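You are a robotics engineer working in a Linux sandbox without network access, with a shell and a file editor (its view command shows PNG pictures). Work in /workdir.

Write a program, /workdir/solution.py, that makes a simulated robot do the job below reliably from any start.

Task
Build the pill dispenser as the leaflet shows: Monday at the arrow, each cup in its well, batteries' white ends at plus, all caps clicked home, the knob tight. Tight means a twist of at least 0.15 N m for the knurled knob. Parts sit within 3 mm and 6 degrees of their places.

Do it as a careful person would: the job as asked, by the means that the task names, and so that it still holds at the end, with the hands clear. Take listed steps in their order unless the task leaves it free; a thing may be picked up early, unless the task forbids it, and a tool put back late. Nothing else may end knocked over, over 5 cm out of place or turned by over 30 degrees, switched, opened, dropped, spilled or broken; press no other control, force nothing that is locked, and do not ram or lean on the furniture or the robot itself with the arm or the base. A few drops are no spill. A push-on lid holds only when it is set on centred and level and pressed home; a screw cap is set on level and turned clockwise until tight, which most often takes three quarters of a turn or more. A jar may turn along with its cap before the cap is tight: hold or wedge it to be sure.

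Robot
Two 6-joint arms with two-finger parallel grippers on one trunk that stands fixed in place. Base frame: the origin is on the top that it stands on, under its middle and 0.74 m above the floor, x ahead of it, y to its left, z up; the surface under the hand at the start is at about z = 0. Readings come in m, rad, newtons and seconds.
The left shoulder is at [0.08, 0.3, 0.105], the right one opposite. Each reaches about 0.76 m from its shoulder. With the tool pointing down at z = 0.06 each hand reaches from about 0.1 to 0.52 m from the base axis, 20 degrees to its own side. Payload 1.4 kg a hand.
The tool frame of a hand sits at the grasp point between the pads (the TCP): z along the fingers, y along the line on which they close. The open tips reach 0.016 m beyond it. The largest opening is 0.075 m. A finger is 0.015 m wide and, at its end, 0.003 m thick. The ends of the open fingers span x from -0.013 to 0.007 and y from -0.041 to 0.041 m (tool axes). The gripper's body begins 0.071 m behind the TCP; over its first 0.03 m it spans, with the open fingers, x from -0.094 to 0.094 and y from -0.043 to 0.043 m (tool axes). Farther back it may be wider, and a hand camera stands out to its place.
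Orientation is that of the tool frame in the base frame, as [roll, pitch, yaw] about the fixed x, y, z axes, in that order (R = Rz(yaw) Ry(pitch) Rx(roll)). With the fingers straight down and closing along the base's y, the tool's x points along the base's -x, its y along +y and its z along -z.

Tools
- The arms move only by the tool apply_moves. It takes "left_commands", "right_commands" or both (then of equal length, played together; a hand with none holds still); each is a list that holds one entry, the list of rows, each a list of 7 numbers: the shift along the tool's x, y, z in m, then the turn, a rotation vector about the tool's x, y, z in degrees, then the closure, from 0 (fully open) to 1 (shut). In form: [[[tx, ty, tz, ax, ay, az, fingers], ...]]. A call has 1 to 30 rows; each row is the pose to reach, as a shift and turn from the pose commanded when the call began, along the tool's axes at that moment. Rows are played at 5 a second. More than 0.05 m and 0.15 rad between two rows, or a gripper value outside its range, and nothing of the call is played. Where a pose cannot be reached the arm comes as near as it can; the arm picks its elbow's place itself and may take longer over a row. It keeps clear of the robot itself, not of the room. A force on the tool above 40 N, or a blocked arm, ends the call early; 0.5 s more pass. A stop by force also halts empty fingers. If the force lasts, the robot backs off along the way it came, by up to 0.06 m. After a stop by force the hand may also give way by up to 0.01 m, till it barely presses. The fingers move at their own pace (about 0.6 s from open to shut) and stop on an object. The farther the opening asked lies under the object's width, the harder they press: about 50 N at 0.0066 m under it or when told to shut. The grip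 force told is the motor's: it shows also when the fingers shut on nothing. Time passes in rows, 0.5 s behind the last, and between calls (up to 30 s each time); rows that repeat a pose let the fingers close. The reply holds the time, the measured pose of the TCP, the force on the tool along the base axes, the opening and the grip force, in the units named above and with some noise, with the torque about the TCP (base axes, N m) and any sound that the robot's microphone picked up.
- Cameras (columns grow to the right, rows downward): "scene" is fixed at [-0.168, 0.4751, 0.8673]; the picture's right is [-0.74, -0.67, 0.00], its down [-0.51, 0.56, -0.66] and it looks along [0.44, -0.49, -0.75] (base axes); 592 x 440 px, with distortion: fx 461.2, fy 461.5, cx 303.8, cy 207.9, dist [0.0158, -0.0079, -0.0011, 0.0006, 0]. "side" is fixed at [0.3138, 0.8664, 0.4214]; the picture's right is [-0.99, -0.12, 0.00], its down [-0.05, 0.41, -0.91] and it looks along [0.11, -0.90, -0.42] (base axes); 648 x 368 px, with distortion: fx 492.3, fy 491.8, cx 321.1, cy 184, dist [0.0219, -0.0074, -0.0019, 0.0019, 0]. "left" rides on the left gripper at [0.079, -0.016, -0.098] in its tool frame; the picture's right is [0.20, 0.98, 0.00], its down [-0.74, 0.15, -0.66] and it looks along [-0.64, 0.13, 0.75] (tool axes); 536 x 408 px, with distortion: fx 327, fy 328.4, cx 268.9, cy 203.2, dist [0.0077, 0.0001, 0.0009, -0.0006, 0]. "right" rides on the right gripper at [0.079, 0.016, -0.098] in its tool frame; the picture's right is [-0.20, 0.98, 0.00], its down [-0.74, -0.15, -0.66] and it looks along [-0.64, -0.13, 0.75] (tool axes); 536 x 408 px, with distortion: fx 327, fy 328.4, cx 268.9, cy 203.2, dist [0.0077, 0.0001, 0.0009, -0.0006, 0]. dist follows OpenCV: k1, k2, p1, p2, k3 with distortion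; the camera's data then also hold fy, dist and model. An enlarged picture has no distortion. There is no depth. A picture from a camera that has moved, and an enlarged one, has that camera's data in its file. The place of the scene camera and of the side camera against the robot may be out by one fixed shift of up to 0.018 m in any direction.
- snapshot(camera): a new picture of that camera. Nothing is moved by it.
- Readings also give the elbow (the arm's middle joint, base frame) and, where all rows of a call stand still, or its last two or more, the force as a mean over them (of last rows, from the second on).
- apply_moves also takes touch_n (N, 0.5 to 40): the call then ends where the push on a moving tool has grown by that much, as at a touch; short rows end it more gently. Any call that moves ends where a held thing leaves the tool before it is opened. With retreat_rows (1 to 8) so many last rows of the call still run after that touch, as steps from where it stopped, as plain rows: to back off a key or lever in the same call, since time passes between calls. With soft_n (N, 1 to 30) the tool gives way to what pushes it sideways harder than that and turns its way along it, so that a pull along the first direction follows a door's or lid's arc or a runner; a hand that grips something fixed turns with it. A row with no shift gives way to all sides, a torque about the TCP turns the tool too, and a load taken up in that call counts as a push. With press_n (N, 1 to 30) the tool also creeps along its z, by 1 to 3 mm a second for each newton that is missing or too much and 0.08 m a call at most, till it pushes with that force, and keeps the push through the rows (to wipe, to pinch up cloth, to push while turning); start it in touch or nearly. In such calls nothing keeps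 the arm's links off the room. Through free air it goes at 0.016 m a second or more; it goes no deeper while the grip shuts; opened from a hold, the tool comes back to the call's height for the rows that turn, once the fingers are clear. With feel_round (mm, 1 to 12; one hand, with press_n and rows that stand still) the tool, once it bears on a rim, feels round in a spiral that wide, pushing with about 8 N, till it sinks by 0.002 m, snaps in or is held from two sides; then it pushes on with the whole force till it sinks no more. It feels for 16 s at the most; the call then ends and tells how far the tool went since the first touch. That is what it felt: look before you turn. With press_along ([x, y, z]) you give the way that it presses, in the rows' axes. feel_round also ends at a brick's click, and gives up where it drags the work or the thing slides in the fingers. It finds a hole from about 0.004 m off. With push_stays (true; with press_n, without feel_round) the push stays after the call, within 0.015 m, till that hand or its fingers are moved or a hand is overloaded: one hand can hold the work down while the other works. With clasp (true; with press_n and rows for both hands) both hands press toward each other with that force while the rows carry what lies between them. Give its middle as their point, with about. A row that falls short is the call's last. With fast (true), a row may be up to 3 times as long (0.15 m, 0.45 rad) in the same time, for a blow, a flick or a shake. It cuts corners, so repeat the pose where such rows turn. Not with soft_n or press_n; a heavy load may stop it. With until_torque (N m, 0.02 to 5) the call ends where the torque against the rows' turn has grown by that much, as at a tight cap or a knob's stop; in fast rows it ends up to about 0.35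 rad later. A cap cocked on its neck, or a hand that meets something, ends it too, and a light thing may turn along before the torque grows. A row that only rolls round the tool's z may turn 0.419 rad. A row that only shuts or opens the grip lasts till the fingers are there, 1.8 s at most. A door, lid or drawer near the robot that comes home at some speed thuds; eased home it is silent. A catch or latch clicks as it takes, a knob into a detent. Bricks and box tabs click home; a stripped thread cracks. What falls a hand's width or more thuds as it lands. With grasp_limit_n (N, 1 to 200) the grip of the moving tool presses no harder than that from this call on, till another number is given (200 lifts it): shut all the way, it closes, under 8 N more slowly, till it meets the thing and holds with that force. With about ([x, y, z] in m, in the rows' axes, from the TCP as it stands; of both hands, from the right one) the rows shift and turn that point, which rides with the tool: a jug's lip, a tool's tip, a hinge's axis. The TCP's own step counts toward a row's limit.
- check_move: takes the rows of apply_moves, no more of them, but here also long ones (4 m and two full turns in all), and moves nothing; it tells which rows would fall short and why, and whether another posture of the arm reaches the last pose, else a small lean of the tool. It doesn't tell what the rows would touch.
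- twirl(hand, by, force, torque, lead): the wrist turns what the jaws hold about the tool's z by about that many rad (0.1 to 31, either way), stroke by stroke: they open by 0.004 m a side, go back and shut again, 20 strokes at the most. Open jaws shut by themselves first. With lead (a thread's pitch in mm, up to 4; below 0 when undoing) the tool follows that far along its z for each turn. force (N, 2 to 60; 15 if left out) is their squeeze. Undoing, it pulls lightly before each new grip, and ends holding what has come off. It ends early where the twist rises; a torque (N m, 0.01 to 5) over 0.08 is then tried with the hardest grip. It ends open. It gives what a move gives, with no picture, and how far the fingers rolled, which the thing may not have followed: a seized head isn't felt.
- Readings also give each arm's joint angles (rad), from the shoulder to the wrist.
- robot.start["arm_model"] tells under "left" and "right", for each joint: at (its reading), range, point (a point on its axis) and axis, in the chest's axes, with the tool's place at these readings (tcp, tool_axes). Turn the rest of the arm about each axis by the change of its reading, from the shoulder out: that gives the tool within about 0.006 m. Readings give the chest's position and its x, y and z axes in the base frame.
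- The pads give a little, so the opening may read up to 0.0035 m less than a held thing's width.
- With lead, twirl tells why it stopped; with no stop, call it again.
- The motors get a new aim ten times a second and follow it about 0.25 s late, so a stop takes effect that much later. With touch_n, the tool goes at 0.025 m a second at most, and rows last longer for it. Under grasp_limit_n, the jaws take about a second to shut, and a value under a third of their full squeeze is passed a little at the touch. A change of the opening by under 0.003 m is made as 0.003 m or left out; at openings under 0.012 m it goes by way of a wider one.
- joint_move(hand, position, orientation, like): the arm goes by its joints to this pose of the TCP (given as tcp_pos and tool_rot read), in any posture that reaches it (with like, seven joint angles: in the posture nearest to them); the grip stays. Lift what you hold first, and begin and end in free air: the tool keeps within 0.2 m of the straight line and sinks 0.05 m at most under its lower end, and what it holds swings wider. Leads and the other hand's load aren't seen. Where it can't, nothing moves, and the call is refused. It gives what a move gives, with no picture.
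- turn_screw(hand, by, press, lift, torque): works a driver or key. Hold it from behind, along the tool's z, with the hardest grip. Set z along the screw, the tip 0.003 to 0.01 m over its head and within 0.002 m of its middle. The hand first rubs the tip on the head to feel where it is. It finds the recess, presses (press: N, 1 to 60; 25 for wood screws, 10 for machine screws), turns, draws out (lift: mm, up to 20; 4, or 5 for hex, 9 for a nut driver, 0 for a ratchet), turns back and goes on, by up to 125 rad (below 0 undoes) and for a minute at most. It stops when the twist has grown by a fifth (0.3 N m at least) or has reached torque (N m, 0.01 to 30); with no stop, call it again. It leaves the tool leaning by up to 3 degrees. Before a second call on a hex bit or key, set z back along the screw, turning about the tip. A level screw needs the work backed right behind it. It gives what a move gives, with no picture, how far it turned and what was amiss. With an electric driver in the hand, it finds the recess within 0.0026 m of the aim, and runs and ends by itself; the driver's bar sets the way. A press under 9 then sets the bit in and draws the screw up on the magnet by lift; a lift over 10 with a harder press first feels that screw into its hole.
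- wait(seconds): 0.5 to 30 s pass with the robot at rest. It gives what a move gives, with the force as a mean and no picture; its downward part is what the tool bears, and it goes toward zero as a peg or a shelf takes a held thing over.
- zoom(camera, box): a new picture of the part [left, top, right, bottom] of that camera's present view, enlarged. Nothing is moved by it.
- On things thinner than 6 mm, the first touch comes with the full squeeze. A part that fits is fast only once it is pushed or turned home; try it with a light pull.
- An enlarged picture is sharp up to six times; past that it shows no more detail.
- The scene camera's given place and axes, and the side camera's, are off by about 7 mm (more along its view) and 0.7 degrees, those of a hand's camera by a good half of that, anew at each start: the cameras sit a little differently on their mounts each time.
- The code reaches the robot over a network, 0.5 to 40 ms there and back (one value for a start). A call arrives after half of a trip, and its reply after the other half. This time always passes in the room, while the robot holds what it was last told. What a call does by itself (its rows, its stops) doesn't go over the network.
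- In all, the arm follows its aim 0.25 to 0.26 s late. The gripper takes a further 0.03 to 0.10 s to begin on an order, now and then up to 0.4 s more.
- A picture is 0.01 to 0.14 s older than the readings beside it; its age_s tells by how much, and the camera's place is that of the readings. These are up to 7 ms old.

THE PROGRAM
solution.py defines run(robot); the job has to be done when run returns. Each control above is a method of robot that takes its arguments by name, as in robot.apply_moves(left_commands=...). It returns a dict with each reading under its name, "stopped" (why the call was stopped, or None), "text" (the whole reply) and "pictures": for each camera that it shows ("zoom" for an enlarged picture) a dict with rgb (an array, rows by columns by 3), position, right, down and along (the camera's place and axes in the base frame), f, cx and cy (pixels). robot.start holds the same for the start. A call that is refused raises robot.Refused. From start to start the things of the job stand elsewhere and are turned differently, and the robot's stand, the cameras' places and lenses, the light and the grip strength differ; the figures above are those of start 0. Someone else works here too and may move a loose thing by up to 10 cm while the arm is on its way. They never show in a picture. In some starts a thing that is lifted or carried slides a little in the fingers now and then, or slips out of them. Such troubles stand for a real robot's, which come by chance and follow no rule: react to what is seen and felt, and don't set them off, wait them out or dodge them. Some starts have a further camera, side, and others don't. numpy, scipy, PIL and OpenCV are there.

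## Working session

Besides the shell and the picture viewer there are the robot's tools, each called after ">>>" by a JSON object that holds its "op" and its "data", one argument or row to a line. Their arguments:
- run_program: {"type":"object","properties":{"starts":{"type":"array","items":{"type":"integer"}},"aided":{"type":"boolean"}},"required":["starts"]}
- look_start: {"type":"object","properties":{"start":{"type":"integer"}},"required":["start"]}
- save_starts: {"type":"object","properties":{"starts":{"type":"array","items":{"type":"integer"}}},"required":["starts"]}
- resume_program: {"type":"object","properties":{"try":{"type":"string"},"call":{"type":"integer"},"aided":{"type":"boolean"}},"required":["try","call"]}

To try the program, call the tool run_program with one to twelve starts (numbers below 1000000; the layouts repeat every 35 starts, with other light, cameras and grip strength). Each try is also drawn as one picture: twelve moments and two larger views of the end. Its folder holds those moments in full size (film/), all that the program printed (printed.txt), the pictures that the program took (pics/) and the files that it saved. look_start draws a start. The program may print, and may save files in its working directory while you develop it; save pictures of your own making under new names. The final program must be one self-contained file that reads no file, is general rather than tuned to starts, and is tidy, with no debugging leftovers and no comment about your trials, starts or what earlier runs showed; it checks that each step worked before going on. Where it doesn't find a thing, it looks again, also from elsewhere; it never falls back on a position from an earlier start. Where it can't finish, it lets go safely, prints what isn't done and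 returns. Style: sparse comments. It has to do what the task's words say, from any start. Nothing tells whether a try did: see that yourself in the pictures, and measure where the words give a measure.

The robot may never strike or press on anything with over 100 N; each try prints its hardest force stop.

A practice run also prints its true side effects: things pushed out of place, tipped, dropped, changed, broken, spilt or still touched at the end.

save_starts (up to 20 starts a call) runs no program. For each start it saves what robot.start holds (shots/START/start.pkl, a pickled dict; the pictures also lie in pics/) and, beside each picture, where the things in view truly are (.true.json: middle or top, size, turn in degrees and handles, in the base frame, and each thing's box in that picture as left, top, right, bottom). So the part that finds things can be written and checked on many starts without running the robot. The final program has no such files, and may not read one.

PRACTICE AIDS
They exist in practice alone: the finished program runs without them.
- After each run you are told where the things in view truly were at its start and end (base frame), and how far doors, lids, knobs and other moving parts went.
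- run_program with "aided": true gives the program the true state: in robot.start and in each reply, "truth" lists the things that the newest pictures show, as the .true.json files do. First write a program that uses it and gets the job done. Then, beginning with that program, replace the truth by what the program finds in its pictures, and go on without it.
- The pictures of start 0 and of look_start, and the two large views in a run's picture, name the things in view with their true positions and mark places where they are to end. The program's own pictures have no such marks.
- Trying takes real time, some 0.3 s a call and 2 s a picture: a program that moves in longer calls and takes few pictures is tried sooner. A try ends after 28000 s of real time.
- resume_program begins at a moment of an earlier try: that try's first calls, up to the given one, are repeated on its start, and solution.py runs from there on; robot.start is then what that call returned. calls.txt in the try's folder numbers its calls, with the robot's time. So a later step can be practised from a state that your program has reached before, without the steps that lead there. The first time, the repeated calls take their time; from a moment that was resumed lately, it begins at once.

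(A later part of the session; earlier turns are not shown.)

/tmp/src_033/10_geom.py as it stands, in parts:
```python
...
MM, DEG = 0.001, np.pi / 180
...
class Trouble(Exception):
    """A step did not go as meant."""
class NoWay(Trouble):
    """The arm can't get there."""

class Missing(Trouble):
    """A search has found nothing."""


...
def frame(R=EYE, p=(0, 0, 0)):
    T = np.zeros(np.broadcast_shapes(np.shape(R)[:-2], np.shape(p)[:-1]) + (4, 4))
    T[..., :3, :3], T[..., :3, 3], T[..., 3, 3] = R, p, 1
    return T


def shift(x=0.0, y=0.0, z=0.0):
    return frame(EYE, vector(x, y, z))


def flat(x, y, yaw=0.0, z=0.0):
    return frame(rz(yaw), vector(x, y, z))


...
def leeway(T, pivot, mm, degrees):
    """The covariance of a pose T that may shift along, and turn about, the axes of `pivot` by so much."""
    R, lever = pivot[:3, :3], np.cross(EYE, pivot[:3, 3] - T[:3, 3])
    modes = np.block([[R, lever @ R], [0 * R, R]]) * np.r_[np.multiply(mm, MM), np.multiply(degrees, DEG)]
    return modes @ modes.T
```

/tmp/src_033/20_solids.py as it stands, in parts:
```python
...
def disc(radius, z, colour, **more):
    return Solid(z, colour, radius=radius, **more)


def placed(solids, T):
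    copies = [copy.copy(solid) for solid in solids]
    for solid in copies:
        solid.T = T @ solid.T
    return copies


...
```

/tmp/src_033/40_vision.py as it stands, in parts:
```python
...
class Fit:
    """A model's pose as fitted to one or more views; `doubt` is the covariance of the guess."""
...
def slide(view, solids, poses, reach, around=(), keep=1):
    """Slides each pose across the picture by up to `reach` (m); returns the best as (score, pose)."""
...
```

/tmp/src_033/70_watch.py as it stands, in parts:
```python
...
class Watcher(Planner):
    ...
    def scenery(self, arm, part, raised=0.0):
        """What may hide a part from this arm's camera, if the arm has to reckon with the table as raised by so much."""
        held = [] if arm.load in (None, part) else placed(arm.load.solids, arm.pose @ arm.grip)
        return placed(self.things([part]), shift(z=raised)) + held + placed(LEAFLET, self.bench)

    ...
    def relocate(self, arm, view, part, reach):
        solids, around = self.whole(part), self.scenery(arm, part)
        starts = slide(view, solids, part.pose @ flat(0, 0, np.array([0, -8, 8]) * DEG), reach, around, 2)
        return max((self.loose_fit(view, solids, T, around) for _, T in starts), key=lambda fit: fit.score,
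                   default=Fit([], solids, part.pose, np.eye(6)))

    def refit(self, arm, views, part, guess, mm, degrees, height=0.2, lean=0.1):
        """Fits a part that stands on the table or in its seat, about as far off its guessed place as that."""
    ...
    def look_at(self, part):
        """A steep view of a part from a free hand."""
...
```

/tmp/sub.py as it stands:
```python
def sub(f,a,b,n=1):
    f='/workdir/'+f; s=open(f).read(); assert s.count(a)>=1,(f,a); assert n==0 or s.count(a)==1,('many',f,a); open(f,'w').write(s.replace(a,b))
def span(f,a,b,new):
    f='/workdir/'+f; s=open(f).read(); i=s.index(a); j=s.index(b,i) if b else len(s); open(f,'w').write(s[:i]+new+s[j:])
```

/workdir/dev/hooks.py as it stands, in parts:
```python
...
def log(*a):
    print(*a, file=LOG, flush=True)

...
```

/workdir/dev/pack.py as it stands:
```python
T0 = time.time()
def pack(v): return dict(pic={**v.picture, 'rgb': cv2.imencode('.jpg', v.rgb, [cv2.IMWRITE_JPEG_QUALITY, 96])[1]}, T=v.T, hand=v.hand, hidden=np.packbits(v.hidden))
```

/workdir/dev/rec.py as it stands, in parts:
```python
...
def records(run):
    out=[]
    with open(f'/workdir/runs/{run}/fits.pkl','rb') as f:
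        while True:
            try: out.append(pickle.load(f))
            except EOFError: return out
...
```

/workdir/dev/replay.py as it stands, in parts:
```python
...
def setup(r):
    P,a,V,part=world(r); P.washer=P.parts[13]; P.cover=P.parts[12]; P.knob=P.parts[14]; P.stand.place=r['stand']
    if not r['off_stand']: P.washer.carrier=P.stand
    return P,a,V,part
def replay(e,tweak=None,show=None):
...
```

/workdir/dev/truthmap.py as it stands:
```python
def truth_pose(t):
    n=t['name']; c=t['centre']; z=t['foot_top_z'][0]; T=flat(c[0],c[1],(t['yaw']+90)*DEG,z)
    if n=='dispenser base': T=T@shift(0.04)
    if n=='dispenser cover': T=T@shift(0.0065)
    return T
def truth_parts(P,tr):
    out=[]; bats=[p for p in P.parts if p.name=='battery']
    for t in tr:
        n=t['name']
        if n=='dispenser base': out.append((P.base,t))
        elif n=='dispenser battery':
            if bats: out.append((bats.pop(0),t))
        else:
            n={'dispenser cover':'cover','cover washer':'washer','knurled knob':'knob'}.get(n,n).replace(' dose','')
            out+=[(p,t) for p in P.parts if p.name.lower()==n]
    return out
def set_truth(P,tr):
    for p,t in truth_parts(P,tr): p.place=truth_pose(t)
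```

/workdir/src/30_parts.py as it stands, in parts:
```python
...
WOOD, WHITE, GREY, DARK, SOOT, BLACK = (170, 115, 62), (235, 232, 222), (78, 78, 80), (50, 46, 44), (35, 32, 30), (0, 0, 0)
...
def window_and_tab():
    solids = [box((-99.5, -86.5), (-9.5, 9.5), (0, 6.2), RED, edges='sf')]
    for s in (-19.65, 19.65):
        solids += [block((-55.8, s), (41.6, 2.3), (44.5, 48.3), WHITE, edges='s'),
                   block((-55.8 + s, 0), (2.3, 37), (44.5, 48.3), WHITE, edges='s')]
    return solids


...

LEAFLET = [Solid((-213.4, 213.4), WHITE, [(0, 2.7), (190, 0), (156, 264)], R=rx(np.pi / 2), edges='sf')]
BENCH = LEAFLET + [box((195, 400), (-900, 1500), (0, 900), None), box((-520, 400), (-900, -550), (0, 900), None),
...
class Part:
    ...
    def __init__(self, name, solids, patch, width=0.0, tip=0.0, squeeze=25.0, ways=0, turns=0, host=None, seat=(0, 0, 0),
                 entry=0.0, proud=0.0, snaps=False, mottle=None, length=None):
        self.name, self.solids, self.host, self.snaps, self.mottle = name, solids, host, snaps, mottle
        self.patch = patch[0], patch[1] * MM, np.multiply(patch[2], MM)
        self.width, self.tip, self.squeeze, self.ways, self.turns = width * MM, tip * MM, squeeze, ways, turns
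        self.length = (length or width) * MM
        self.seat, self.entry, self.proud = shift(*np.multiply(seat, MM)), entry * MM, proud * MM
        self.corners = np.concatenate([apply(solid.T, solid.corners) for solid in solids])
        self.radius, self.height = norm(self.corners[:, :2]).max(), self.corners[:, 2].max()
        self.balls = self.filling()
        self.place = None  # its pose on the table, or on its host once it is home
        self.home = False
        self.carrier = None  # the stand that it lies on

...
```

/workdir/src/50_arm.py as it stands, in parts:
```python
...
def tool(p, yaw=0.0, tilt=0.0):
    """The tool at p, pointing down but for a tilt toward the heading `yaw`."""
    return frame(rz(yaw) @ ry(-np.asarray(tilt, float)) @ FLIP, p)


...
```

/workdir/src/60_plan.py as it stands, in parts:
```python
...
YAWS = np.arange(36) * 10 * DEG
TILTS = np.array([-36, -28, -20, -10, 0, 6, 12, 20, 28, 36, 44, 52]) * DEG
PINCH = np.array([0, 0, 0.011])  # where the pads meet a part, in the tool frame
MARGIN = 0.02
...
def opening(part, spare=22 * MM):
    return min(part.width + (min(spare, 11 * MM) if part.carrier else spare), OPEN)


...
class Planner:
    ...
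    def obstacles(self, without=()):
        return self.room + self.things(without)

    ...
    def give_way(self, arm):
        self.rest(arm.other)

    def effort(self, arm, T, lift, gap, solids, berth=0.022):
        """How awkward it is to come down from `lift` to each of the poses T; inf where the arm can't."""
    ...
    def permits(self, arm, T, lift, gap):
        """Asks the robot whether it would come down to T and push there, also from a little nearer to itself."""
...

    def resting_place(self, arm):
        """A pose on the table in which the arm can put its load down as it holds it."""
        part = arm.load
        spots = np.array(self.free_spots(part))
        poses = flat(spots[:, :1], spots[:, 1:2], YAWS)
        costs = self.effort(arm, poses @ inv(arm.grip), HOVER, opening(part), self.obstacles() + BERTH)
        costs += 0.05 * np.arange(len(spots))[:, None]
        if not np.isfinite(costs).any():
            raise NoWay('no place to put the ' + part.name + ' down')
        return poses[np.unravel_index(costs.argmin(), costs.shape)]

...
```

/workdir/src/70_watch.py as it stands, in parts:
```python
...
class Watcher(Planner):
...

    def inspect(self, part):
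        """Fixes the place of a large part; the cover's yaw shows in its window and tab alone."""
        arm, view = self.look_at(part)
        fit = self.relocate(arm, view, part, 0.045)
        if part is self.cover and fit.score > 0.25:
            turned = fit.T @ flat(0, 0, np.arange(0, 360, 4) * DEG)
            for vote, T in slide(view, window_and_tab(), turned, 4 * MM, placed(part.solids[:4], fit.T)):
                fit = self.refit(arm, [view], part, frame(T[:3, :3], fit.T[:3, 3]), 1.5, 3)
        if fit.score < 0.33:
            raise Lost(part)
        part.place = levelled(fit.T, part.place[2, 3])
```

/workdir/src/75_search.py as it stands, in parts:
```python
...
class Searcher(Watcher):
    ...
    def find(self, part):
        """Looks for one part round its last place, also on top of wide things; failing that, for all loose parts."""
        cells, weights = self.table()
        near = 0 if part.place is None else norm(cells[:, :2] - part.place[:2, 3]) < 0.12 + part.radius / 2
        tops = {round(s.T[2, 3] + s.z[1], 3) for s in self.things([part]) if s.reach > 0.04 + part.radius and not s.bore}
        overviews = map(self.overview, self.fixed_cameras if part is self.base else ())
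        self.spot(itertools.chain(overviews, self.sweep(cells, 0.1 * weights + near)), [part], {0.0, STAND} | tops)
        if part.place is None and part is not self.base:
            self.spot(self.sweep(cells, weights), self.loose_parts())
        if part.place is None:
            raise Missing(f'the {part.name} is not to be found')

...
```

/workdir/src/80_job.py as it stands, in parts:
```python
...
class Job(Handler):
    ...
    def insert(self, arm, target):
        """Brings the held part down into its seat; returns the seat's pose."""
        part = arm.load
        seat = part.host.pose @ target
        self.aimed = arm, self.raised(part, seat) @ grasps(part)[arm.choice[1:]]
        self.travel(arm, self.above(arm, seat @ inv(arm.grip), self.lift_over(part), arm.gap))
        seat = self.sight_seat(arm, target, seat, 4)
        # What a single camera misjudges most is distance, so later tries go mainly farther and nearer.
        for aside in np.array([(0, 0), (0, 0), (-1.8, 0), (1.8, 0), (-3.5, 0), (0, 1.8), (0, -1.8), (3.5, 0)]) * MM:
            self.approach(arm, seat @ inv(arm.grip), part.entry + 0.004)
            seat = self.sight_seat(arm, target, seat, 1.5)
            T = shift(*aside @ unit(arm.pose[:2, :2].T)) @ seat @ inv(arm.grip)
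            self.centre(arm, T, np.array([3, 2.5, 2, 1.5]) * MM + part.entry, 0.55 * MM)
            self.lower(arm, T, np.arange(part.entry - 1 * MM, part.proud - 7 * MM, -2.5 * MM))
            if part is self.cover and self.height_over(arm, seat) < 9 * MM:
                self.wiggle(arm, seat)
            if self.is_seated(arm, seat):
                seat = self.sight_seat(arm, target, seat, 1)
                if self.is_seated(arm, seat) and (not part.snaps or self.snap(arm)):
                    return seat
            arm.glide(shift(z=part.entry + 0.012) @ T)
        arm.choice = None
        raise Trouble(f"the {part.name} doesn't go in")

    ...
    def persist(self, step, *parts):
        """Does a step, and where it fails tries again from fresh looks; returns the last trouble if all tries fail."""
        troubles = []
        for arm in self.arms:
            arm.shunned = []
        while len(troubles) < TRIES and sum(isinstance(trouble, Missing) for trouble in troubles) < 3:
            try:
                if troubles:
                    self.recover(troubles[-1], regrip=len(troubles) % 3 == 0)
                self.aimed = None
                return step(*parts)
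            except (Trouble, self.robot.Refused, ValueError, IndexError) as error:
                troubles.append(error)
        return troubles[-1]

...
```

```bash
cd /workdir; python - <<'E'
import re,glob,collections
# insertion tries per part
for f in sorted(glob.glob('runs/03[36]_*/log.txt')):
    part=None;n=0;out=[]
    for l in open(f):
        m=re.match(r'## (.*) (left|right) tilt (-?\d+)',l)
        if m: part=m[1]; tilt=m[3]; n=0
        if re.search(r'lower (True|False) to (-|0\.|1\.0|0\.5)',l) and 'to 1.5' not in l and 'to -12.5' not in l: n+=1
        if l.startswith('  done') and part:
            if n>1: out.append('%s t%s x%d'%(part,tilt,n))
            part=None
    print(f[5:16],out)
E
sed -n '/== state 13/,/== state 14t/p' runs/036_start63/log.txt | cut -c1-200 | head -60; sed -n '/== state 2 /,/== state 3 /p' runs/036_start59/log.txt | cut -c1-200 | head -30;  grep -B12 -A3 '^!!' runs/036_start58/log.txt | cut -c1-200
```

```text
033_start37 ['knob t20 x4']
033_start38 ['battery hatch t0 x2', 'knob t12 x4']
033_start43 []
033_start45 ['Saturday cup t28 x2']
033_start46 []
033_start47 []
033_start49 ['battery t12 x2', 'battery hatch t44 x4']
033_start51 ['battery hatch t6 x2']
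033_start54 []
033_start55 ['battery hatch t12 x2', 'cup wheel t28 x4', 'Tuesday cup t12 x2']
033_start60 ['battery t20 x4', 'battery hatch t6 x2', 'Friday cup t12 x2']
033_start67 ['Friday cup t20 x2']
036_start56 ['battery t-10 x3', 'Friday cup t12 x2']
036_start57 []
036_start58 ['battery t0 x2', 'battery hatch t12 x2', 'Wednesday cup t0 x3']
036_start59 []
036_start61 []
036_start62 ['Saturday cup t28 x3', 'Friday cup t-20 x2']
036_start63 []
036_start64 []
036_start65 ['knob t12 x2']
036_start66 ['Sunday cup t20 x2', 'Thursday cup t20 x2', 'window lid t20 x3']
036_start68 ['cover t36 x4']
036_start69 ['battery hatch t6 x2', 'Friday cup t20 x2']
== state 13 call 1297 t 790
## knob left tilt 12 shunned 0 final True call 1299 t 790 real 1855 cpu 128
  1303 refit knob 0.62 n 127 [  1.4   1.6   0.2 |  0.0  0.0  -0.0]
  1313 lower True to 17.7 [ -0.3  -0.6  16.8 |  0.1 -0.1  -0.1] [ 0.4 -0.5  0.9]
  1314 refit knob 0.64 n 179 [  0.3  -0.3  -0.7 |  0.0  0.2  -0.0]
  1320 lower True to 1.5 [  0.1   0.7   1.8 | -0.1 -0.0  -0.0] [-0.7 -1.2  0.4]
  1330 refit knob 0.67 n 115 [  0.6  -0.3  -0.1 | -0.0  0.1  -0.0]
  took: gap 33.3 grip vs plan [ -0.8  -0.5  -0.1 | -0.5  0.1   0.0]
  1337 grip 0.09 n 72 [  0.1   0.1  -0.0 | -0.0  0.0   0.0] gap 33.0
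  1337 grip loose 0.65 n 87 [  2.0  -0.2   7.8 |  0.0  1.1  -0.0] gap 33.0
  1337 refit base 0.57 n 680 [ -0.2  -1.3  -0.9 | -0.3  0.2   0.7]
    seen rel [  0.8   2.6  21.0 |  0.0  0.4  -0.4] 
  1341 lower True to 15.5 [  1.6   2.0  17.5 |  0.1 -0.4   0.2] [ 6.4 -4.4  3.4]
  1343 grip 0.54 n 100 [  0.0  -0.0  -0.0 |  0.0 -0.1  -0.0] gap 33.0
  1343 grip loose 0.54 n 100 [ -0.1  -0.0   0.1 |  0.0 -0.6  -0.0] gap 33.0
  1343 refit base 0.59 n 621 [  0.1  -0.5   0.6 | -0.4  0.2  -0.2]
    seen rel [ -0.7   2.1  16.8 |  0.5 -0.2   0.4] 
  1359 lower False to 0.5 [ -1.4  -0.7   7.1 | -0.4 -0.1  -0.0] [ 0.5 -0.5  5.9]
  1361 grip 0.54 n 105 [  0.3   0.1   0.2 | -0.0  0.2   0.0] gap 33.0
  1361 grip loose 0.55 n 106 [  0.5   0.1  -0.1 | -0.0  0.9   0.0] gap 33.0
  1361 refit base 0.52 n 538 [ -0.5  -1.0  -0.5 |  0.1  0.8  -0.9]
    seen rel [ -1.6  -1.2   7.4 |  0.2 -0.9   0.9] 
  done 
== state 14 call 1361 t 819
  stroke 1363 11 [  0.7   0.0  -0.2 |  0.2  0.2   0.3] -0.35324845457375204 [-0.01, -0.04, 0.04] False
   [1371 apply_moves] stopped in row 1 (left hand): the held thing left the tool; the commanded pose is now the measured one
!! Trouble('missed the knob') persist>tighten>shut call 1371
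  catch up left 0.70 [  1.1  -0.8  -1.3 | -0.2 -0.2   0.4]
  1375 refit base 0.47 n 348 [ -0.3  -0.3  -0.2 | -0.2  0.1   0.5]
  1383 lower True to 17.7 [ -0.3  -0.1  16.9 |  0.0  0.0   0.2] [ 4.1 -1.3  2.5]
  1384 refit base 0.49 n 388 [  0.6   1.0  -0.2 | -0.2  0.1   0.2]
  1390 lower True to 1.5 [  0.3  -0.3   0.9 |  0.0 -0.2   0.1] [ 4.1 -2.   1.5]
  1396 refit knob 0.44 n 119 [ -1.0  -0.5   0.3 | -0.0 -0.0  -0.0]
  took: gap 32.6 grip vs plan [  1.3  -0.9  -0.0 |  0.5  0.1  -0.0]
  stroke 1398 12 [ -0.3  -0.4  -0.7 | -0.1  0.3  -0.0] -0.1890853974406715 [0.03, 0.01, 0.1] False
  stroke 1408 24 [ -0.1  -0.9  -0.7 | -0.6  0.4   0.2] -0.252270703196904 [0.04, 0.06, 0.08] False
  stroke 1418 24 [  0.2   0.1  -0.6 | -0.1  0.4   0.4] -0.502632396248 [-0.02, -0.03, 0.09] False
  stroke 1428 24 [ -0.1  -0.8   0.1 | -0.5  0.3   0.6] -0.692002433200133 [0.11, 0.23, 0.07] False
  stroke 1438 24 [  0.5   0.4   0.1 | -0.3  0.2   0.2] -0.1899608948924378 [-0.06, 0.02, 0.02] False
  stroke 1448 24 [ -0.2  -0.0   0.2 | -0.3  0.2   0.7] -0.8164578608810135 [0.03, 0.15, 0.09] False
  stroke 1458 24 [ -0.1  -0.6   0.6 | -0.5  0.5   0.6] -0.680641132519158 [0.06, 0.13, 0.05] False
  stroke 1468 24 [  0.1  -0.9   0.3 | -0.7  0.7   0.1] -0.11020341487187775 [-0.11, -0.18, 0.09] False
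  stroke 1478 24 [ -0.2  -0.4   0.0 | -0.3  0.1   0.5] -0.7423608483594498 [-0.01, 0.16, 0.08] False
  stroke 1488 24 [  0.0  -0.2   0.2 | -0.4  0.3   0.4] -0.4637759253449431 [0.13, 0.25, 0.06] False
  stroke 1498 24 [ -0.3  -0.5   0.1 | -0.2  0.3   0.3] -0.4460169493620569 [0.02, 0.12, 0.08] False
  stroke 1508 24 [ -0.3  -0.8   0.9 | -0.4  0.3   0.3] -0.44737749854846787 [-0.13, -0.19, 0.09] False
   [1518 apply_moves] stopped in row 24 (left hand): the torque grew by the amount asked; the commanded pose is now the measured one
  stroke 1518 24 [  0.1  -0.3   2.7 | -0.6  0.4   2.6] 0.0 [0.01, -0.06, 0.06] True
   [1527 apply_moves] stopped in row 3 (left hand): the torque grew by the amount asked; the commanded pose is now the measured one
  stroke 1527 24 [ -0.8  -0.8  -0.9 | -1.0 -0.4 152.3] 0.0 [-0.06, -0.06, -0.07] True
  done 
== state 14t call 1531 t 1045
== state 2 call 324 t 273
   [325 check_move] right hand would fall short: row 23, 24, 25, 26 (row 23: the arm would meet the robot's body; short by 0.011 m and 0.0 rad; another posture of the arm reaches the last pose)
   [326 check_move] right hand would fall short: row 24, 25, 26 (row 24: the arm would meet the robot's body; short by 0.006 m and 0.017 rad; another posture of the arm reaches the last pose)
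   [327 check_move] right hand would fall short: row 23, 24, 25, 26, 27 (row 23: the arm would meet the robot's body; short by 0.011 m and 0.0 rad; another posture of the arm reaches the last pose)
   [328 check_move] right hand would fall short: row 24, 25, 26 (row 24: the arm would meet the robot's body; short by 0.006 m and 0.017 rad; another posture of the arm reaches the last pose)
   [329 check_move] right hand would fall short: row 23, 24, 25, 26 (row 23: the arm would meet the robot's body; short by 0.006 m and 0.0 rad; another posture of the arm reaches the last pose)
   [330 check_move] right hand would fall short: row 25, 26 (row 25: the arm would meet the robot's body; short by 0.005 m and 0.017 rad; another posture of the arm reaches the last pose)
   [331 check_move] right hand would fall short: row 25, 26 (row 25: the arm would meet the robot's body; short by 0.005 m and 0.017 rad; another posture of the arm reaches the last pose)
## battery hatch right tilt 36 shunned 6 final True call 332 t 273 real 845 cpu 106
  336 refit battery hatch 0.72 n 178 [ -1.0  -0.0   2.1 |  0.1  0.3  -0.0]
   [339 check_move] right hand would fall short: row 1, 2, 3 (row 1: the arm would meet the robot's body; short by 0.008 m and 0.0 rad; no clear posture reaches the last pose from here)
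  340 lower False to 18.8 [  2.3  -0.6  59.1 |  0.0 -0.7  -0.1] [ 2.  -0.8  0.7]
!! Trouble('something is in the way') persist>fit_in>fetch>grasp>approach call 340
   [341 check_move] right hand would fall short: row 11, 12, 13, 14, 15, 16, 17, 18, 19, 20, 21, 22, 23, 24, 25, 26, 27, 28 (row 11: the arm would meet the robot's body; short by 0.003 m and 0.0 rad; 
## makeshift battery hatch left [ 25.4  -0.0  22.1 |  0.0 28.0   0.0] yaw 180 (np.float64(0.075), 0.064) shunned 0 call 347
  351 refit battery hatch 0.05 n 226 [  7.6  -5.2   0.3 | -0.0 -0.0  -4.4]
!! Lost('the battery hatch is not where it was') persist>fit_in>fetch>take_anyhow>grasp>sight_part call 351
  found battery hatch [ 0.17 -0.19] call 355
## battery hatch right tilt 6 shunned 8 final True call 360 t 336 real 904 cpu 115
  364 refit battery hatch 0.60 n 228 [  0.3   5.0   0.7 |  0.0  0.0  -0.2]
  372 lower True to 18.8 [ -0.7  -0.6  18.8 | -0.1 -0.2   0.0] [ 0.2 -0.8  0.6]
  373 refit battery hatch 0.52 n 229 [  0.1   0.3  -0.1 |  0.0 -0.0  -0.1]
  379 lower True to 1.5 [ -0.6  -0.4   1.3 | -0.1 -0.1  -0.0] [ 1.6 -1.3  0.9]
  385 refit battery hatch 0.49 n 177 [  0.2   0.2   0.4 | -0.1 -0.0  -0.2]
  took: gap 56.8 grip vs plan [ -0.7   0.2  -0.0 | -0.1 -0.3   0.1]
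  392 grip 0.65 n 163 [  0.0   0.1   0.1 | -0.0  0.4  -0.2] gap 56.8
  392 grip loose 0.67 n 162 [  0.1   0.1  -0.0 | -0.0  0.7  -0.1] gap 56.8
  392 refit base 0.86 n 553 [ -0.7   2.1   0.5 |  0.1  0.1   0.3]
    seen rel [ -1.2   4.6  74.6 |  0.9  0.7  -0.5] TRUE [  1.0  -5.0  74.0 |  0.0  0.0 179.0]
  402 lower True to 20.0 [ -0.1  -0.0  20.0 | -0.0  0.1   0.2] [4.2 3.4 1.5]
  940 grip loose 0.67 n 67 [  0.5   0.0  -0.4 |  0.0  0.5  -0.0] gap 28.8
  940 refit cup wheel 0.66 n 658 [ -0.0  -0.2  -0.6 | -1.1  0.7  -0.1]
    seen rel [  0.1   0.0   0.3 |  0.2 -1.3   0.0] TRUE [  1.6  -0.4   0.8 | -0.0 -0.0 -169.0]
  946 refit Saturday cup 0.74 n 122 [ -1.5  -1.0   1.1 |  0.1  0.0  -0.0]
  stays True
  done TRUE [  0.6  -0.5  -0.2 | -0.0 -0.0 -169.0]
== state 9 call 946 t 598
   [947 check_move] right hand would fall short: row 26, 27, 28 (row 26: the arm would meet the robot's body; short by 0.009 m and 0.0 rad; another posture of the arm reaches the last pose)
## Friday cup right tilt -20 shunned 1 final True call 949 t 598 real 1497 cpu 132
  953 refit Friday cup 0.76 n 112 [ -2.9   2.2  -0.3 |  0.0  0.1   0.0]
   [958 check_move] right hand would fall short: row 1, 2 (row 1: the arm would meet the robot's body; short by 0.004 m and 0.0 rad; no clear posture reaches the last pose from here; it does with the 
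  959 lower False to 20.0 [  0.1  -0.0  52.4 |  0.1  0.7   0.0] [1.2 1.  1.1]
!! Trouble('something is in the way') persist>fit_in>fetch>grasp>approach call 959
## Friday cup right tilt -20 shunned 2 final True call 961 t 607 real 1510 cpu 134
  965 refit Friday cup 0.75 n 123 [  0.3   0.5  -0.3 |  0.0  0.1  -0.0]
  975 lower True to 20.0 [ -0.6  -0.3  19.9 |  0.2  0.2  -0.3] [0.5 0.  1.5]
```

```bash
cd /workdir; cat dev/replay.py; cat dev/build.sh; cat dev/x9.py; cat dev/fake.py | head -80
```

```text
"""Replays the chain of fits of recorded episodes with the present models."""
exec(open('/workdir/dev/rec.py').read())
exec(open('/workdir/dev/pack.py').read()) if 'unpack' not in globals() else None
def episodes(prefixes):
    out=[]
    for d in sorted(sum([glob.glob('/workdir/runs/%s_*'%p) for p in prefixes],[])):
        if not os.path.exists(d+'/fits.pkl'): continue
        R=[r for r in records(os.path.basename(d)) if not (r['kind']=='refit' and r['part']==14 and r['args'][1]==2 and r['args'][2]==0.01 and len(r['args'])==3)]
        for i,r in enumerate(R):
            if r['kind']=='refit' and r['args'][1]==6 and len(r['views'])==1 and i+6<len(R):
                e=R[i:i+7]
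                if [x['kind'] for x in e]==['refit']*3+['grip','refit']*2 and e[1]['args'][1]==2.1 and e[2]['args'][1]==0.3 and (e[2]['part']==15 or e[6]['rel'] is not None and e[4]['rel'] is not None):
                    out.append((os.path.basename(d),e))
    return out
def setup(r):
    P,a,V,part=world(r); P.washer=P.parts[13]; P.cover=P.parts[12]; P.knob=P.parts[14]; P.stand.place=r['stand']
    if not r['off_stand']: P.washer.carrier=P.stand
    return P,a,V,part
def replay(e,tweak=None,show=None):
    def S(r):
        x=setup(r)
        if tweak: tweak(x[0])
        return x
    P,a,V,thing=S(e[0]); f1=P.refit(a,V,thing,*e[0]['args'])
    P,a,V2,thing=S(e[1]); g=levelled(f1.T,f1.T[2,3]); f2=P.refit(a,V2,thing,g,*e[1]['args'][1:])
    P,a,V3,part=S(e[2]); pose=levelled(f2.T,f2.T[2,3])@(shift(z=STAND) if thing.name=='washer stand' else np.eye(4)); v=V3[0]
    pose=shift(*-(inv(v.hand)@pose)[1,3]*v.hand[:3,1])@pose
    f3=P.refit(a,V3,part,pose,*e[2]['args'][1:]); grip=inv(v.hand)@f3.T; errs=[]; scores=[f1.score,f2.score,f3.score]; ims=[(V[0],f1),(V2[0],f2),(v,f3)]
    for g,b in (e[3:5],e[5:7]):
        P,a,V,part=S(g); a.grip=grip; f=P.refit_grip(a,V[0],0.4,0.5); P.sight_grip(a,V[0]); grip=a.grip; scores.append(f.score); ims.append((V[0],f))
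        P,a,V,host=S(b); a.grip=grip; h=P.refit(a,V,host,*b['args']); scores.append(h.score); ims.append((V[-1],h))
        seen=V[-1].hand@grip; true=h.T@b['rel']; d=(seen-true)[:3,3]; ray=unit(seen[:3,3]-V[-1].eye); fw=unit(ray*[1,1,0])
        errs.append([d@fw,d@np.cross(UP,fw),d[2]])
    if show: return ims
    return np.r_[f1.T[2,3],f2.T[2,3],np.ravel(errs)]/MM,np.array(scores)
def kind(e):
    k=e[2]['part']; return {1:'battery',2:'battery',3:'lens',4:'hatch',5:'wheel',13:'cover',14:'washer',15:'knob',16:'lid'}.get(k,'cup')
def table(E,tweak=None,each=False):
    r=[replay(e,tweak) for _,e in E]; X=np.array([x for x,_ in r]); Sc=np.array([s for _,s in r])
    if each:
        for (n,e),x,s in zip(E,X,Sc): print('   ',n,e[0]['n'],x.round(1),s.round(2))
    return X,Sc
if __name__=='__main__':
    E=episodes(sys.argv[1].split(','))
    for k in sys.argv[2].split(','):
        X,Sc=table([x for x in E if kind(x[1])==k][:40],each=len(sys.argv)>3)
        print('%-8s n%d z1 z2 | fwd side z | fwd side z'%(k,len(X)),X.mean(0).round(1),'sd',X.std(0).round(1),Sc.mean(0).round(2),flush=True)
#!/bin/bash
cd /workdir; (for f in src/*.py; do cat $f; done; for f in "$@"; do cat dev/$f.py; done) > solution.py; python -c "compile(open('/workdir/solution.py').read(),'s','exec')"
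python /workdir/dev/names.py

def note_trouble(self, e, **k): log('!!', repr(e), '>'.join(x.name for x in traceback.extract_tb(e.__traceback__) if x.name != 'g'), 'call', self.robot.n)
wrap_method(Job, 'recover', before=note_trouble)
_follow = Arm.follow
def follow(arm, poses, **k):
    _follow(arm, poses, **k)
    if 'until_torque' in k: log('  stroke', arm.robot.n, len(poses), fmt(between(poses[-1], arm.pose)), (arm.aim - arm.q)[5] / DEG, arm.robot.last[arm.hand + '_torque'], arm.cut_short)
Arm.follow = follow
_persist = Job.persist
def persist(job, step, *parts):
    if RESUME and step == job.survey:
        undump(job, RESUME); [a.take(job.robot.start) for a in job.arms]; return
    if parts and job.parts.index(parts[0]) not in WHICH: return
    r = _persist(job, step, *parts)
    if r: note_trouble(job, r); log('GAVE UP')
    elif step == job.survey: report(job); dump(job, 'survey')
    elif parts: log('  done', true_rel(job, parts[0])); dump(job, str(job.parts.index(parts[0])) + 't' * (step == job.tighten))
    return r
Job.persist = persist
_run = run
def run(robot):
    try: _run(Spy(robot))
    except Exception: log(traceback.format_exc()); print('CRASH')
    log('END real %.0f cpu %.0f' % (time.time() - T0, time.process_time()))
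RESUME = None; WHICH = range(16)

def report(job):
    log('bench', job.bench[:2, 3] / MM, yaw_of(job.bench) / DEG, len(job.marks))
    tr = truth_parts(job, job.robot.start.get('truth', []))
    for p in [job.base] + job.parts:
        c = [truth_pose(t) for q, t in tr if q.name == p.name]
        log('  ', p.name, None if p.pose is None else fmt(min((between(T, p.pose) for T in c), key=lambda d: norm(d[:3]))) if c else p.pose[:2, 3])
"""Kinematic stand-in: checks grips, views and routes on all layouts."""
exec(open('/workdir/dev/lib.py').read())
exec(open('/workdir/dev/truthmap.py').read())
BEN=pickle.load(open('/workdir/dev/benches.pkl','rb'))
class R:
    class Refused(Exception): pass
class FFit:
    def __init__(s,T): s.T,s.score,s.count=T,0.9,100
    def seen(s,v): return 0.9
class FView: pass
def fplay(arm,path,gap=None,**o):
    arm.rows=getattr(arm,'rows',0)+len(path); arm.calls=getattr(arm,'calls',0)+1
    arm.q=np.array(path[-1]); arm.command=arm.reading=skeleton(arm.side,arm.q)[1]; arm.cut_short=arm.stopped='until_torque' in o
    if gap is not None: arm.gap=gap if gap>0 else arm.expect; arm.closure=1-arm.gap/OPEN
def fview(arm,points=None):
    v=FView(); v.hand=arm.pose; v.picture=None; v.q=arm.q; return v
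_src=open('/workdir/dev/t10.py').read(); exec(_src[_src.index('def prep'):_src.index('bd=')]+_src[_src.index('def cyl'):_src.index('K=list')])
PF={'px': 21.0, 'py': 95.4, 'ph': 37.2, 'pm': 20.9, 'r1': 31.5, 'h1': 97.9, 'm1': 12.1, 'sr': 41.9, 'sz': 109.3, 'sl': 0.01, 'sm': 30.7, 'um': 38.2, 'tr': 72.2, 'th': 82.4, 'tm': -11.9, 'pr': 2.4, 'cx': 77.9, 'cy': 16.3, 'cz': -109.2, 'cr': 21.3, 'dx': -33.6, 'dz': -75.0, 'dr': -218.5, 'palm': 7.7, 'bx': -25.6, 'wr': -89.8}
def frefusals(arm,path,gap=None):
    arm.checks=getattr(arm,'checks',0)+1; n=len(path)
    return list(np.flatnonzero(~(model(PF,prep(np.full(n,arm.side),np.asarray(path),np.full(n,gap or OPEN*(1-arm.closure))))>float(os.environ.get('SAFE',3)))))
Arm.refusals=frefusals
Arm.play=fplay; Arm.view=fview; Arm.find_fingers=lambda a,p:None; Arm.view_of=lambda a,p:fview(a); Arm.push=lambda a,f:setattr(a,'clicks',a.clicks+1)
class Fake(Job):
    def refit(s,arm,views,part,guess,*a): return FFit(guess)
    def shut(s,arm,part,width,*a): arm.gap=width-MM
    def is_seated(s,*a): return True
    def take_anyhow(s,part): s.anyhow=getattr(s,'anyhow',[])+[part.name[:7]+('*' if s.holder(part) else '')]; Job.take_anyhow(s,part)
    def put_down(s,arm,pose): s.downs=getattr(s,'downs',0)+1; Job.put_down(s,arm,pose)
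    def locate(s,part): pass
    def inspect(s,part): s.look_at(part)
    def note_trouble(s,e): pass
    def refit_grip(s,arm,views,*a): return FFit(arm.pose@arm.grip)
    def relocate(s,arm,view,part,reach): return FFit(part.pose)
    def note(s,*a): return True
    def without_arms(s,v): return v
    def height_over(s,*a): return 0
def make(s,cls=None):
    r=R(); r.start=start_of(s); P=(cls or Fake)(r); set_truth(P,truth_of(s))
    for a in P.arms: a.lag=a.lag*0
    P.bench=flat(0.473 if s in(15,18) else 0.523,np.round((BEN[s]+0.01)/0.05)*0.05-0.01); P.room=MOUNTINGS+placed(BENCH,P.bench)
    for p in P.parts:
        if p.place is None:
            c=[flat(x,P.bench[1,3]+y) for x,y in((0.5,0.42),(0.42,0.42),(0.4,0.35),(0.3,0.3))] if p.name=='knob' else [flat(0.45,P.bench[1,3]-0.17,0,0.012)]
            p.place=max(c,key=lambda T:distance_to(P.obstacles(),T[None,:3,3],0.06)[0])
    P.stand.place=levelled(P.washer.place)
    return P
if __name__=='__main__':
  import traceback
  for s in map(int,sys.argv[1:]) if len(sys.argv)>1 else range(35):
    P=make(s); out=[]; t0=time.time()
    def attempt(name,f):
        try: f()
        except Trouble as e:
            tb=[x.name for x in traceback.extract_tb(sys.exc_info()[2])][2:]
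            out.append('%s: %s %s'%(name,e,'>'.join(tb)))
            pickle.dump((s,[(a.q,a.gap,None if a.load is None else P.parts.index(a.load),a.grip) for a in P.arms],[(p.place,p.home) for p in P.parts],getattr(P,'last_route',None)),open('/tmp/fail_%d_%s.pkl'%(s,name.replace(' ','')),'wb'))
            for a in P.arms:
                a.load=None; fplay(a,[P.resting(a)])
    _route=P.route
    def route(arm,goal,gap,*a): P.last_route=(P.arms.index(arm),goal,gap); return _route(arm,goal,gap,*a)
    P.route=route
    for a in P.arms: attempt('cal'+a.hand[0],lambda:P.calibrate(a,P.base))
    for p in P.parts:
        attempt(p.name[:7],lambda:(P.fit_in(p),p is P.knob and P.tighten(p))); p.place,p.home,p.carrier=p.seat,True,None
        for a in P.arms: a.nsh=getattr(a,'nsh',0)+len(a.shunned); a.shunned=[]
    print(s,'%.0fs'%(time.time()-t0),'rows',sum(a.rows for a in P.arms),'calls',sum(a.calls for a in P.arms),'shunned',sum(a.nsh for a in P.arms),'downs',getattr(P,'downs',0),getattr(P,'anyhow',''),'; '.join(out),flush=True)
```

```bash
cd /workdir; export OMP_NUM_THREADS=1 OPENBLAS_NUM_THREADS=1; cp -r src /tmp/src_036; cat dev/rec.py | head -40; cat > dev/t25.py <<'E'
exec(open('/workdir/dev/replay.py').read().split("if __name__")[0])
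rows=[]
for d in sorted(glob.glob('/workdir/runs/03[136]_*')):
    if not os.path.exists(d+'/fits.pkl'): continue
    for r in records(os.path.basename(d)):
        if r['kind']=='refit' and r['part']==15 and r['args'][1] in (6,2.1) and r['score']>0.3:
            P,a,V,part=setup(r); T=r['T']; out=[]
            for rad in (4.5,5,5.5,6):
                bore=[disc(rad,(18.6,18.75),BLACK,edges='sfe')]
                f=Fit(V,bore,T,leeway(T,T,[0.7,0.7,0.3],[0.1]*3),placed(part.solids,T),6)
                out.append('%.2f'%f.score)
            print(d[-11:],r['n'],r['args'][1],out,f.count,flush=True)
E
python dev/t25.py | awk '{print}' | sort -k4 | awk 'NR%6==0 || /start62/' | tail -60
```

```text
exec(open('/workdir/dev/lib.py').read())
def records(run):
    out=[]
    with open(f'/workdir/runs/{run}/fits.pkl','rb') as f:
        while True:
            try: out.append(pickle.load(f))
            except EOFError: return out
class _R: pass
def world(r):
    P=Searcher.__new__(Searcher); P.base,P.parts=leaflet_steps(); P.stand=washer_stand(); P.wheel,P.cover,P.washer,P.knob=P.parts[4],*P.parts[12:15]; P.bench=r.get('bench'); P.arms=[_R(),_R()]
    for p,(a,b) in zip([P.base]+P.parts,r['places']): p.place,p.home=a,b
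    V=[unpack(d) for d in r['views']]; a=P.arms[0]; P.arms[1].load=None
    a.load=None if r['load'] is None else P.parts[r['load']]; a.grip=r['grip']; a.pose=V[0].hand
    return P,a,V,([P.base]+P.parts)[r['part']] if not isinstance(r['part'],str) else P.stand
031_start41 1285 6 ['0.00', '0.00', '0.00', '0.00'] 39
036_start69 1339 2.1 ['0.00', '0.09', '0.10', '0.08'] 50
036_start62 1640 6 ['0.00', '0.64', '0.85', '0.00'] 0
036_start62 2434 6 ['0.00', '0.68', '0.76', '0.49'] 38
036_start62 1651 2.1 ['0.00', '0.68', '0.83', '0.55'] 48
036_start62 2625 6 ['0.00', '0.79', '0.86', '0.52'] 35
036_start62 1829 6 ['0.00', '0.80', '0.83', '0.00'] 0
036_start65 1301 6 ['0.01', '0.01', '0.01', '0.01'] 36
036_start59 1306 6 ['0.01', '0.01', '0.04', '0.05'] 39
036_start68 1221 6 ['0.02', '0.02', '0.02', '0.01'] 39
031_start39 1530 6 ['0.04', '0.04', '0.03', '0.01'] 38
036_start61 1287 2.1 ['0.05', '0.08', '0.07', '0.05'] 48
036_start56 1265 2.1 ['0.09', '0.05', '0.03', '0.06'] 48
036_start62 1406 6 ['0.11', '0.11', '0.12', '0.12'] 31
033_start51 1369 6 ['0.13', '0.11', '0.07', '0.08'] 35
031_start44 2122 2.1 ['0.21', '0.24', '0.22', '0.18'] 49
036_start62 2830 6 ['0.30', '0.56', '0.78', '0.00'] 0
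036_start62 1417 2.1 ['0.37', '0.40', '0.38', '0.37'] 48
036_start62 2254 2.1 ['0.43', '0.58', '0.88', '0.00'] 0
036_start62 1452 2.1 ['0.49', '0.65', '0.83', '0.00'] 0
036_start62 2040 6 ['0.52', '0.62', '0.76', '0.00'] 0
036_start62 2051 2.1 ['0.52', '0.62', '0.84', '0.00'] 0
036_start62 2636 2.1 ['0.55', '0.77', '0.84', '0.57'] 50
036_start62 1840 2.1 ['0.58', '0.66', '0.77', '0.00'] 0
036_start62 2447 2.1 ['0.60', '0.63', '0.85', '0.00'] 0
036_start62 2243 6 ['0.60', '0.68', '0.84', '0.50'] 38
036_start62 1441 6 ['0.62', '0.71', '0.88', '0.00'] 0
036_start62 2841 2.1 ['0.67', '0.57', '0.86', '0.00'] 0
```

```bash
cd /workdir; export OMP_NUM_THREADS=1 OPENBLAS_NUM_THREADS=1; python dev/t25.py | tr -d "[]'," | awk '$3==6{print $6, $1, $2}' | sort -n | tail -16 | tr '\n' ';'
```

```text
0.04 036_start57 1238;0.04 036_start59 1306;0.05 033_start49 1423;0.06 033_start67 1417;0.06 036_start69 1328;0.07 033_start51 1369;0.08 033_start54 1210;0.12 036_start62 1406;0.76 036_start62 2040;0.76 036_start62 2434;0.78 036_start62 2830;0.83 036_start62 1829;0.84 036_start62 2243;0.85 036_start62 1640;0.86 036_start62 2625;0.88 036_start62 1441;
```

```bash
cd /workdir; python - <<'E'
exec(open('/workdir/dev/sub.py').read())
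sub('src/10_geom.py','''class Missing(Trouble):
    """A search has found nothing."""''','''class InVain(Trouble):
    """A search, or a run of tries, has come to nothing."""''')
sub('src/75_search.py','raise Missing(','raise InVain(')
sub('src/80_job.py','isinstance(trouble, Missing)','isinstance(trouble, InVain)')
sub('src/80_job.py','''raise Trouble(f"the {part.name} doesn't go in")''','''raise InVain(f"the {part.name} doesn't go in")''')
sub('src/30_parts.py','''LEAFLET = [''','''UPTURNED_BORE = [disc(5.5, (18.6, 18.75), BLACK, edges='sfe')]  # the knob's, when it lies upside down
LEAFLET = [''')
sub('src/30_parts.py','''        self.home = False
''','''        self.home = self.overturned = False
''')
sub('src/60_plan.py','''PINCH = np''','''SWING = np.linspace(44, -32, 13) * DEG
PINCH = np''')
sub('src/60_plan.py','''    def resting_place(self, arm):''','''    def swing_move(self, part):
        """The arm, and the tool's poses on a round part, for swinging it over where it lies."""
        G, gap = shift(z=0.011) @ tool((0, 0, 0), YAWS[:, None], SWING) @ shift(*-PINCH), opening(part)
        costs = np.array([self.effort(arm, part.pose @ G[:, ::3], 0.03, gap, self.obstacles([part])).sum(1) for arm in self.arms])
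        for k, yaw in sorted(zip(*np.nonzero(np.isfinite(costs))), key=lambda choice: costs[choice]):
            self.give_way(self.arms[k])
            if all(self.permits(self.arms[k], part.pose @ G[yaw, end], 0.03, gap) for end in (0, -1)):
                return self.arms[k], G[yaw]
        raise NoWay(f'no room to turn the {part.name} over')

    def resting_place(self, arm):''')
span('src/70_watch.py','    def inspect(self, part):',"        if fit.score < 0.33:",'''    def turn_cover(self, arm, view, T):
        """Fits the cover at about T; its yaw shows in its window and tab alone."""
        around = placed(self.cover.solids[:4], T) + self.scenery(arm, self.cover, (T - self.cover.pose)[2, 3])
        _, turned = slide(view, window_and_tab(), T @ flat(0, 0, np.arange(0, 360, 4) * DEG), 4 * MM, around)[0]
        return self.refit(arm, [view], self.cover, frame(turned[:3, :3], T[:3, 3]), 1.5, 3)

    def shows_bore(self, view, T):
        doubt = leeway(T, T, [0.7, 0.7, 0.3], [0.1] * 3)
        return Fit([view], UPTURNED_BORE, T, doubt, placed(self.knob.solids, T), 6).score > 0.55

    def inspect(self, part):
        """Fixes the place of a large part."""
        arm, view = self.look_at(part)
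        fit = self.relocate(arm, view, part, 0.045)
        if part is self.cover and fit.score > 0.25:
            fit = self.turn_cover(arm, view, fit.T)
''')
E
sed -n '/def turn_cover/,$p' src/70_watch.py; cat dev/sub.py
```

```text
    def turn_cover(self, arm, view, T):
        """Fits the cover at about T; its yaw shows in its window and tab alone."""
        around = placed(self.cover.solids[:4], T) + self.scenery(arm, self.cover, (T - self.cover.pose)[2, 3])
        _, turned = slide(view, window_and_tab(), T @ flat(0, 0, np.arange(0, 360, 4) * DEG), 4 * MM, around)[0]
        return self.refit(arm, [view], self.cover, frame(turned[:3, :3], T[:3, 3]), 1.5, 3)

    def shows_bore(self, view, T):
        doubt = leeway(T, T, [0.7, 0.7, 0.3], [0.1] * 3)
        return Fit([view], UPTURNED_BORE, T, doubt, placed(self.knob.solids, T), 6).score > 0.55

    def inspect(self, part):
        """Fixes the place of a large part."""
        arm, view = self.look_at(part)
        fit = self.relocate(arm, view, part, 0.045)
        if part is self.cover and fit.score > 0.25:
            fit = self.turn_cover(arm, view, fit.T)
        if fit.score < 0.33:
            raise Lost(part)
        part.place = levelled(fit.T, part.place[2, 3])

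def sub(f,a,b,n=1):
    f='/workdir/'+f; s=open(f).read(); assert s.count(a)>=1,(f,a); assert n==0 or s.count(a)==1,('many',f,a); open(f,'w').write(s.replace(a,b))
def span(f,a,b,new):
    f='/workdir/'+f; s=open(f).read(); i=s.index(a); j=s.index(b,i) if b else len(s); open(f,'w').write(s[:i]+new+s[j:])
```

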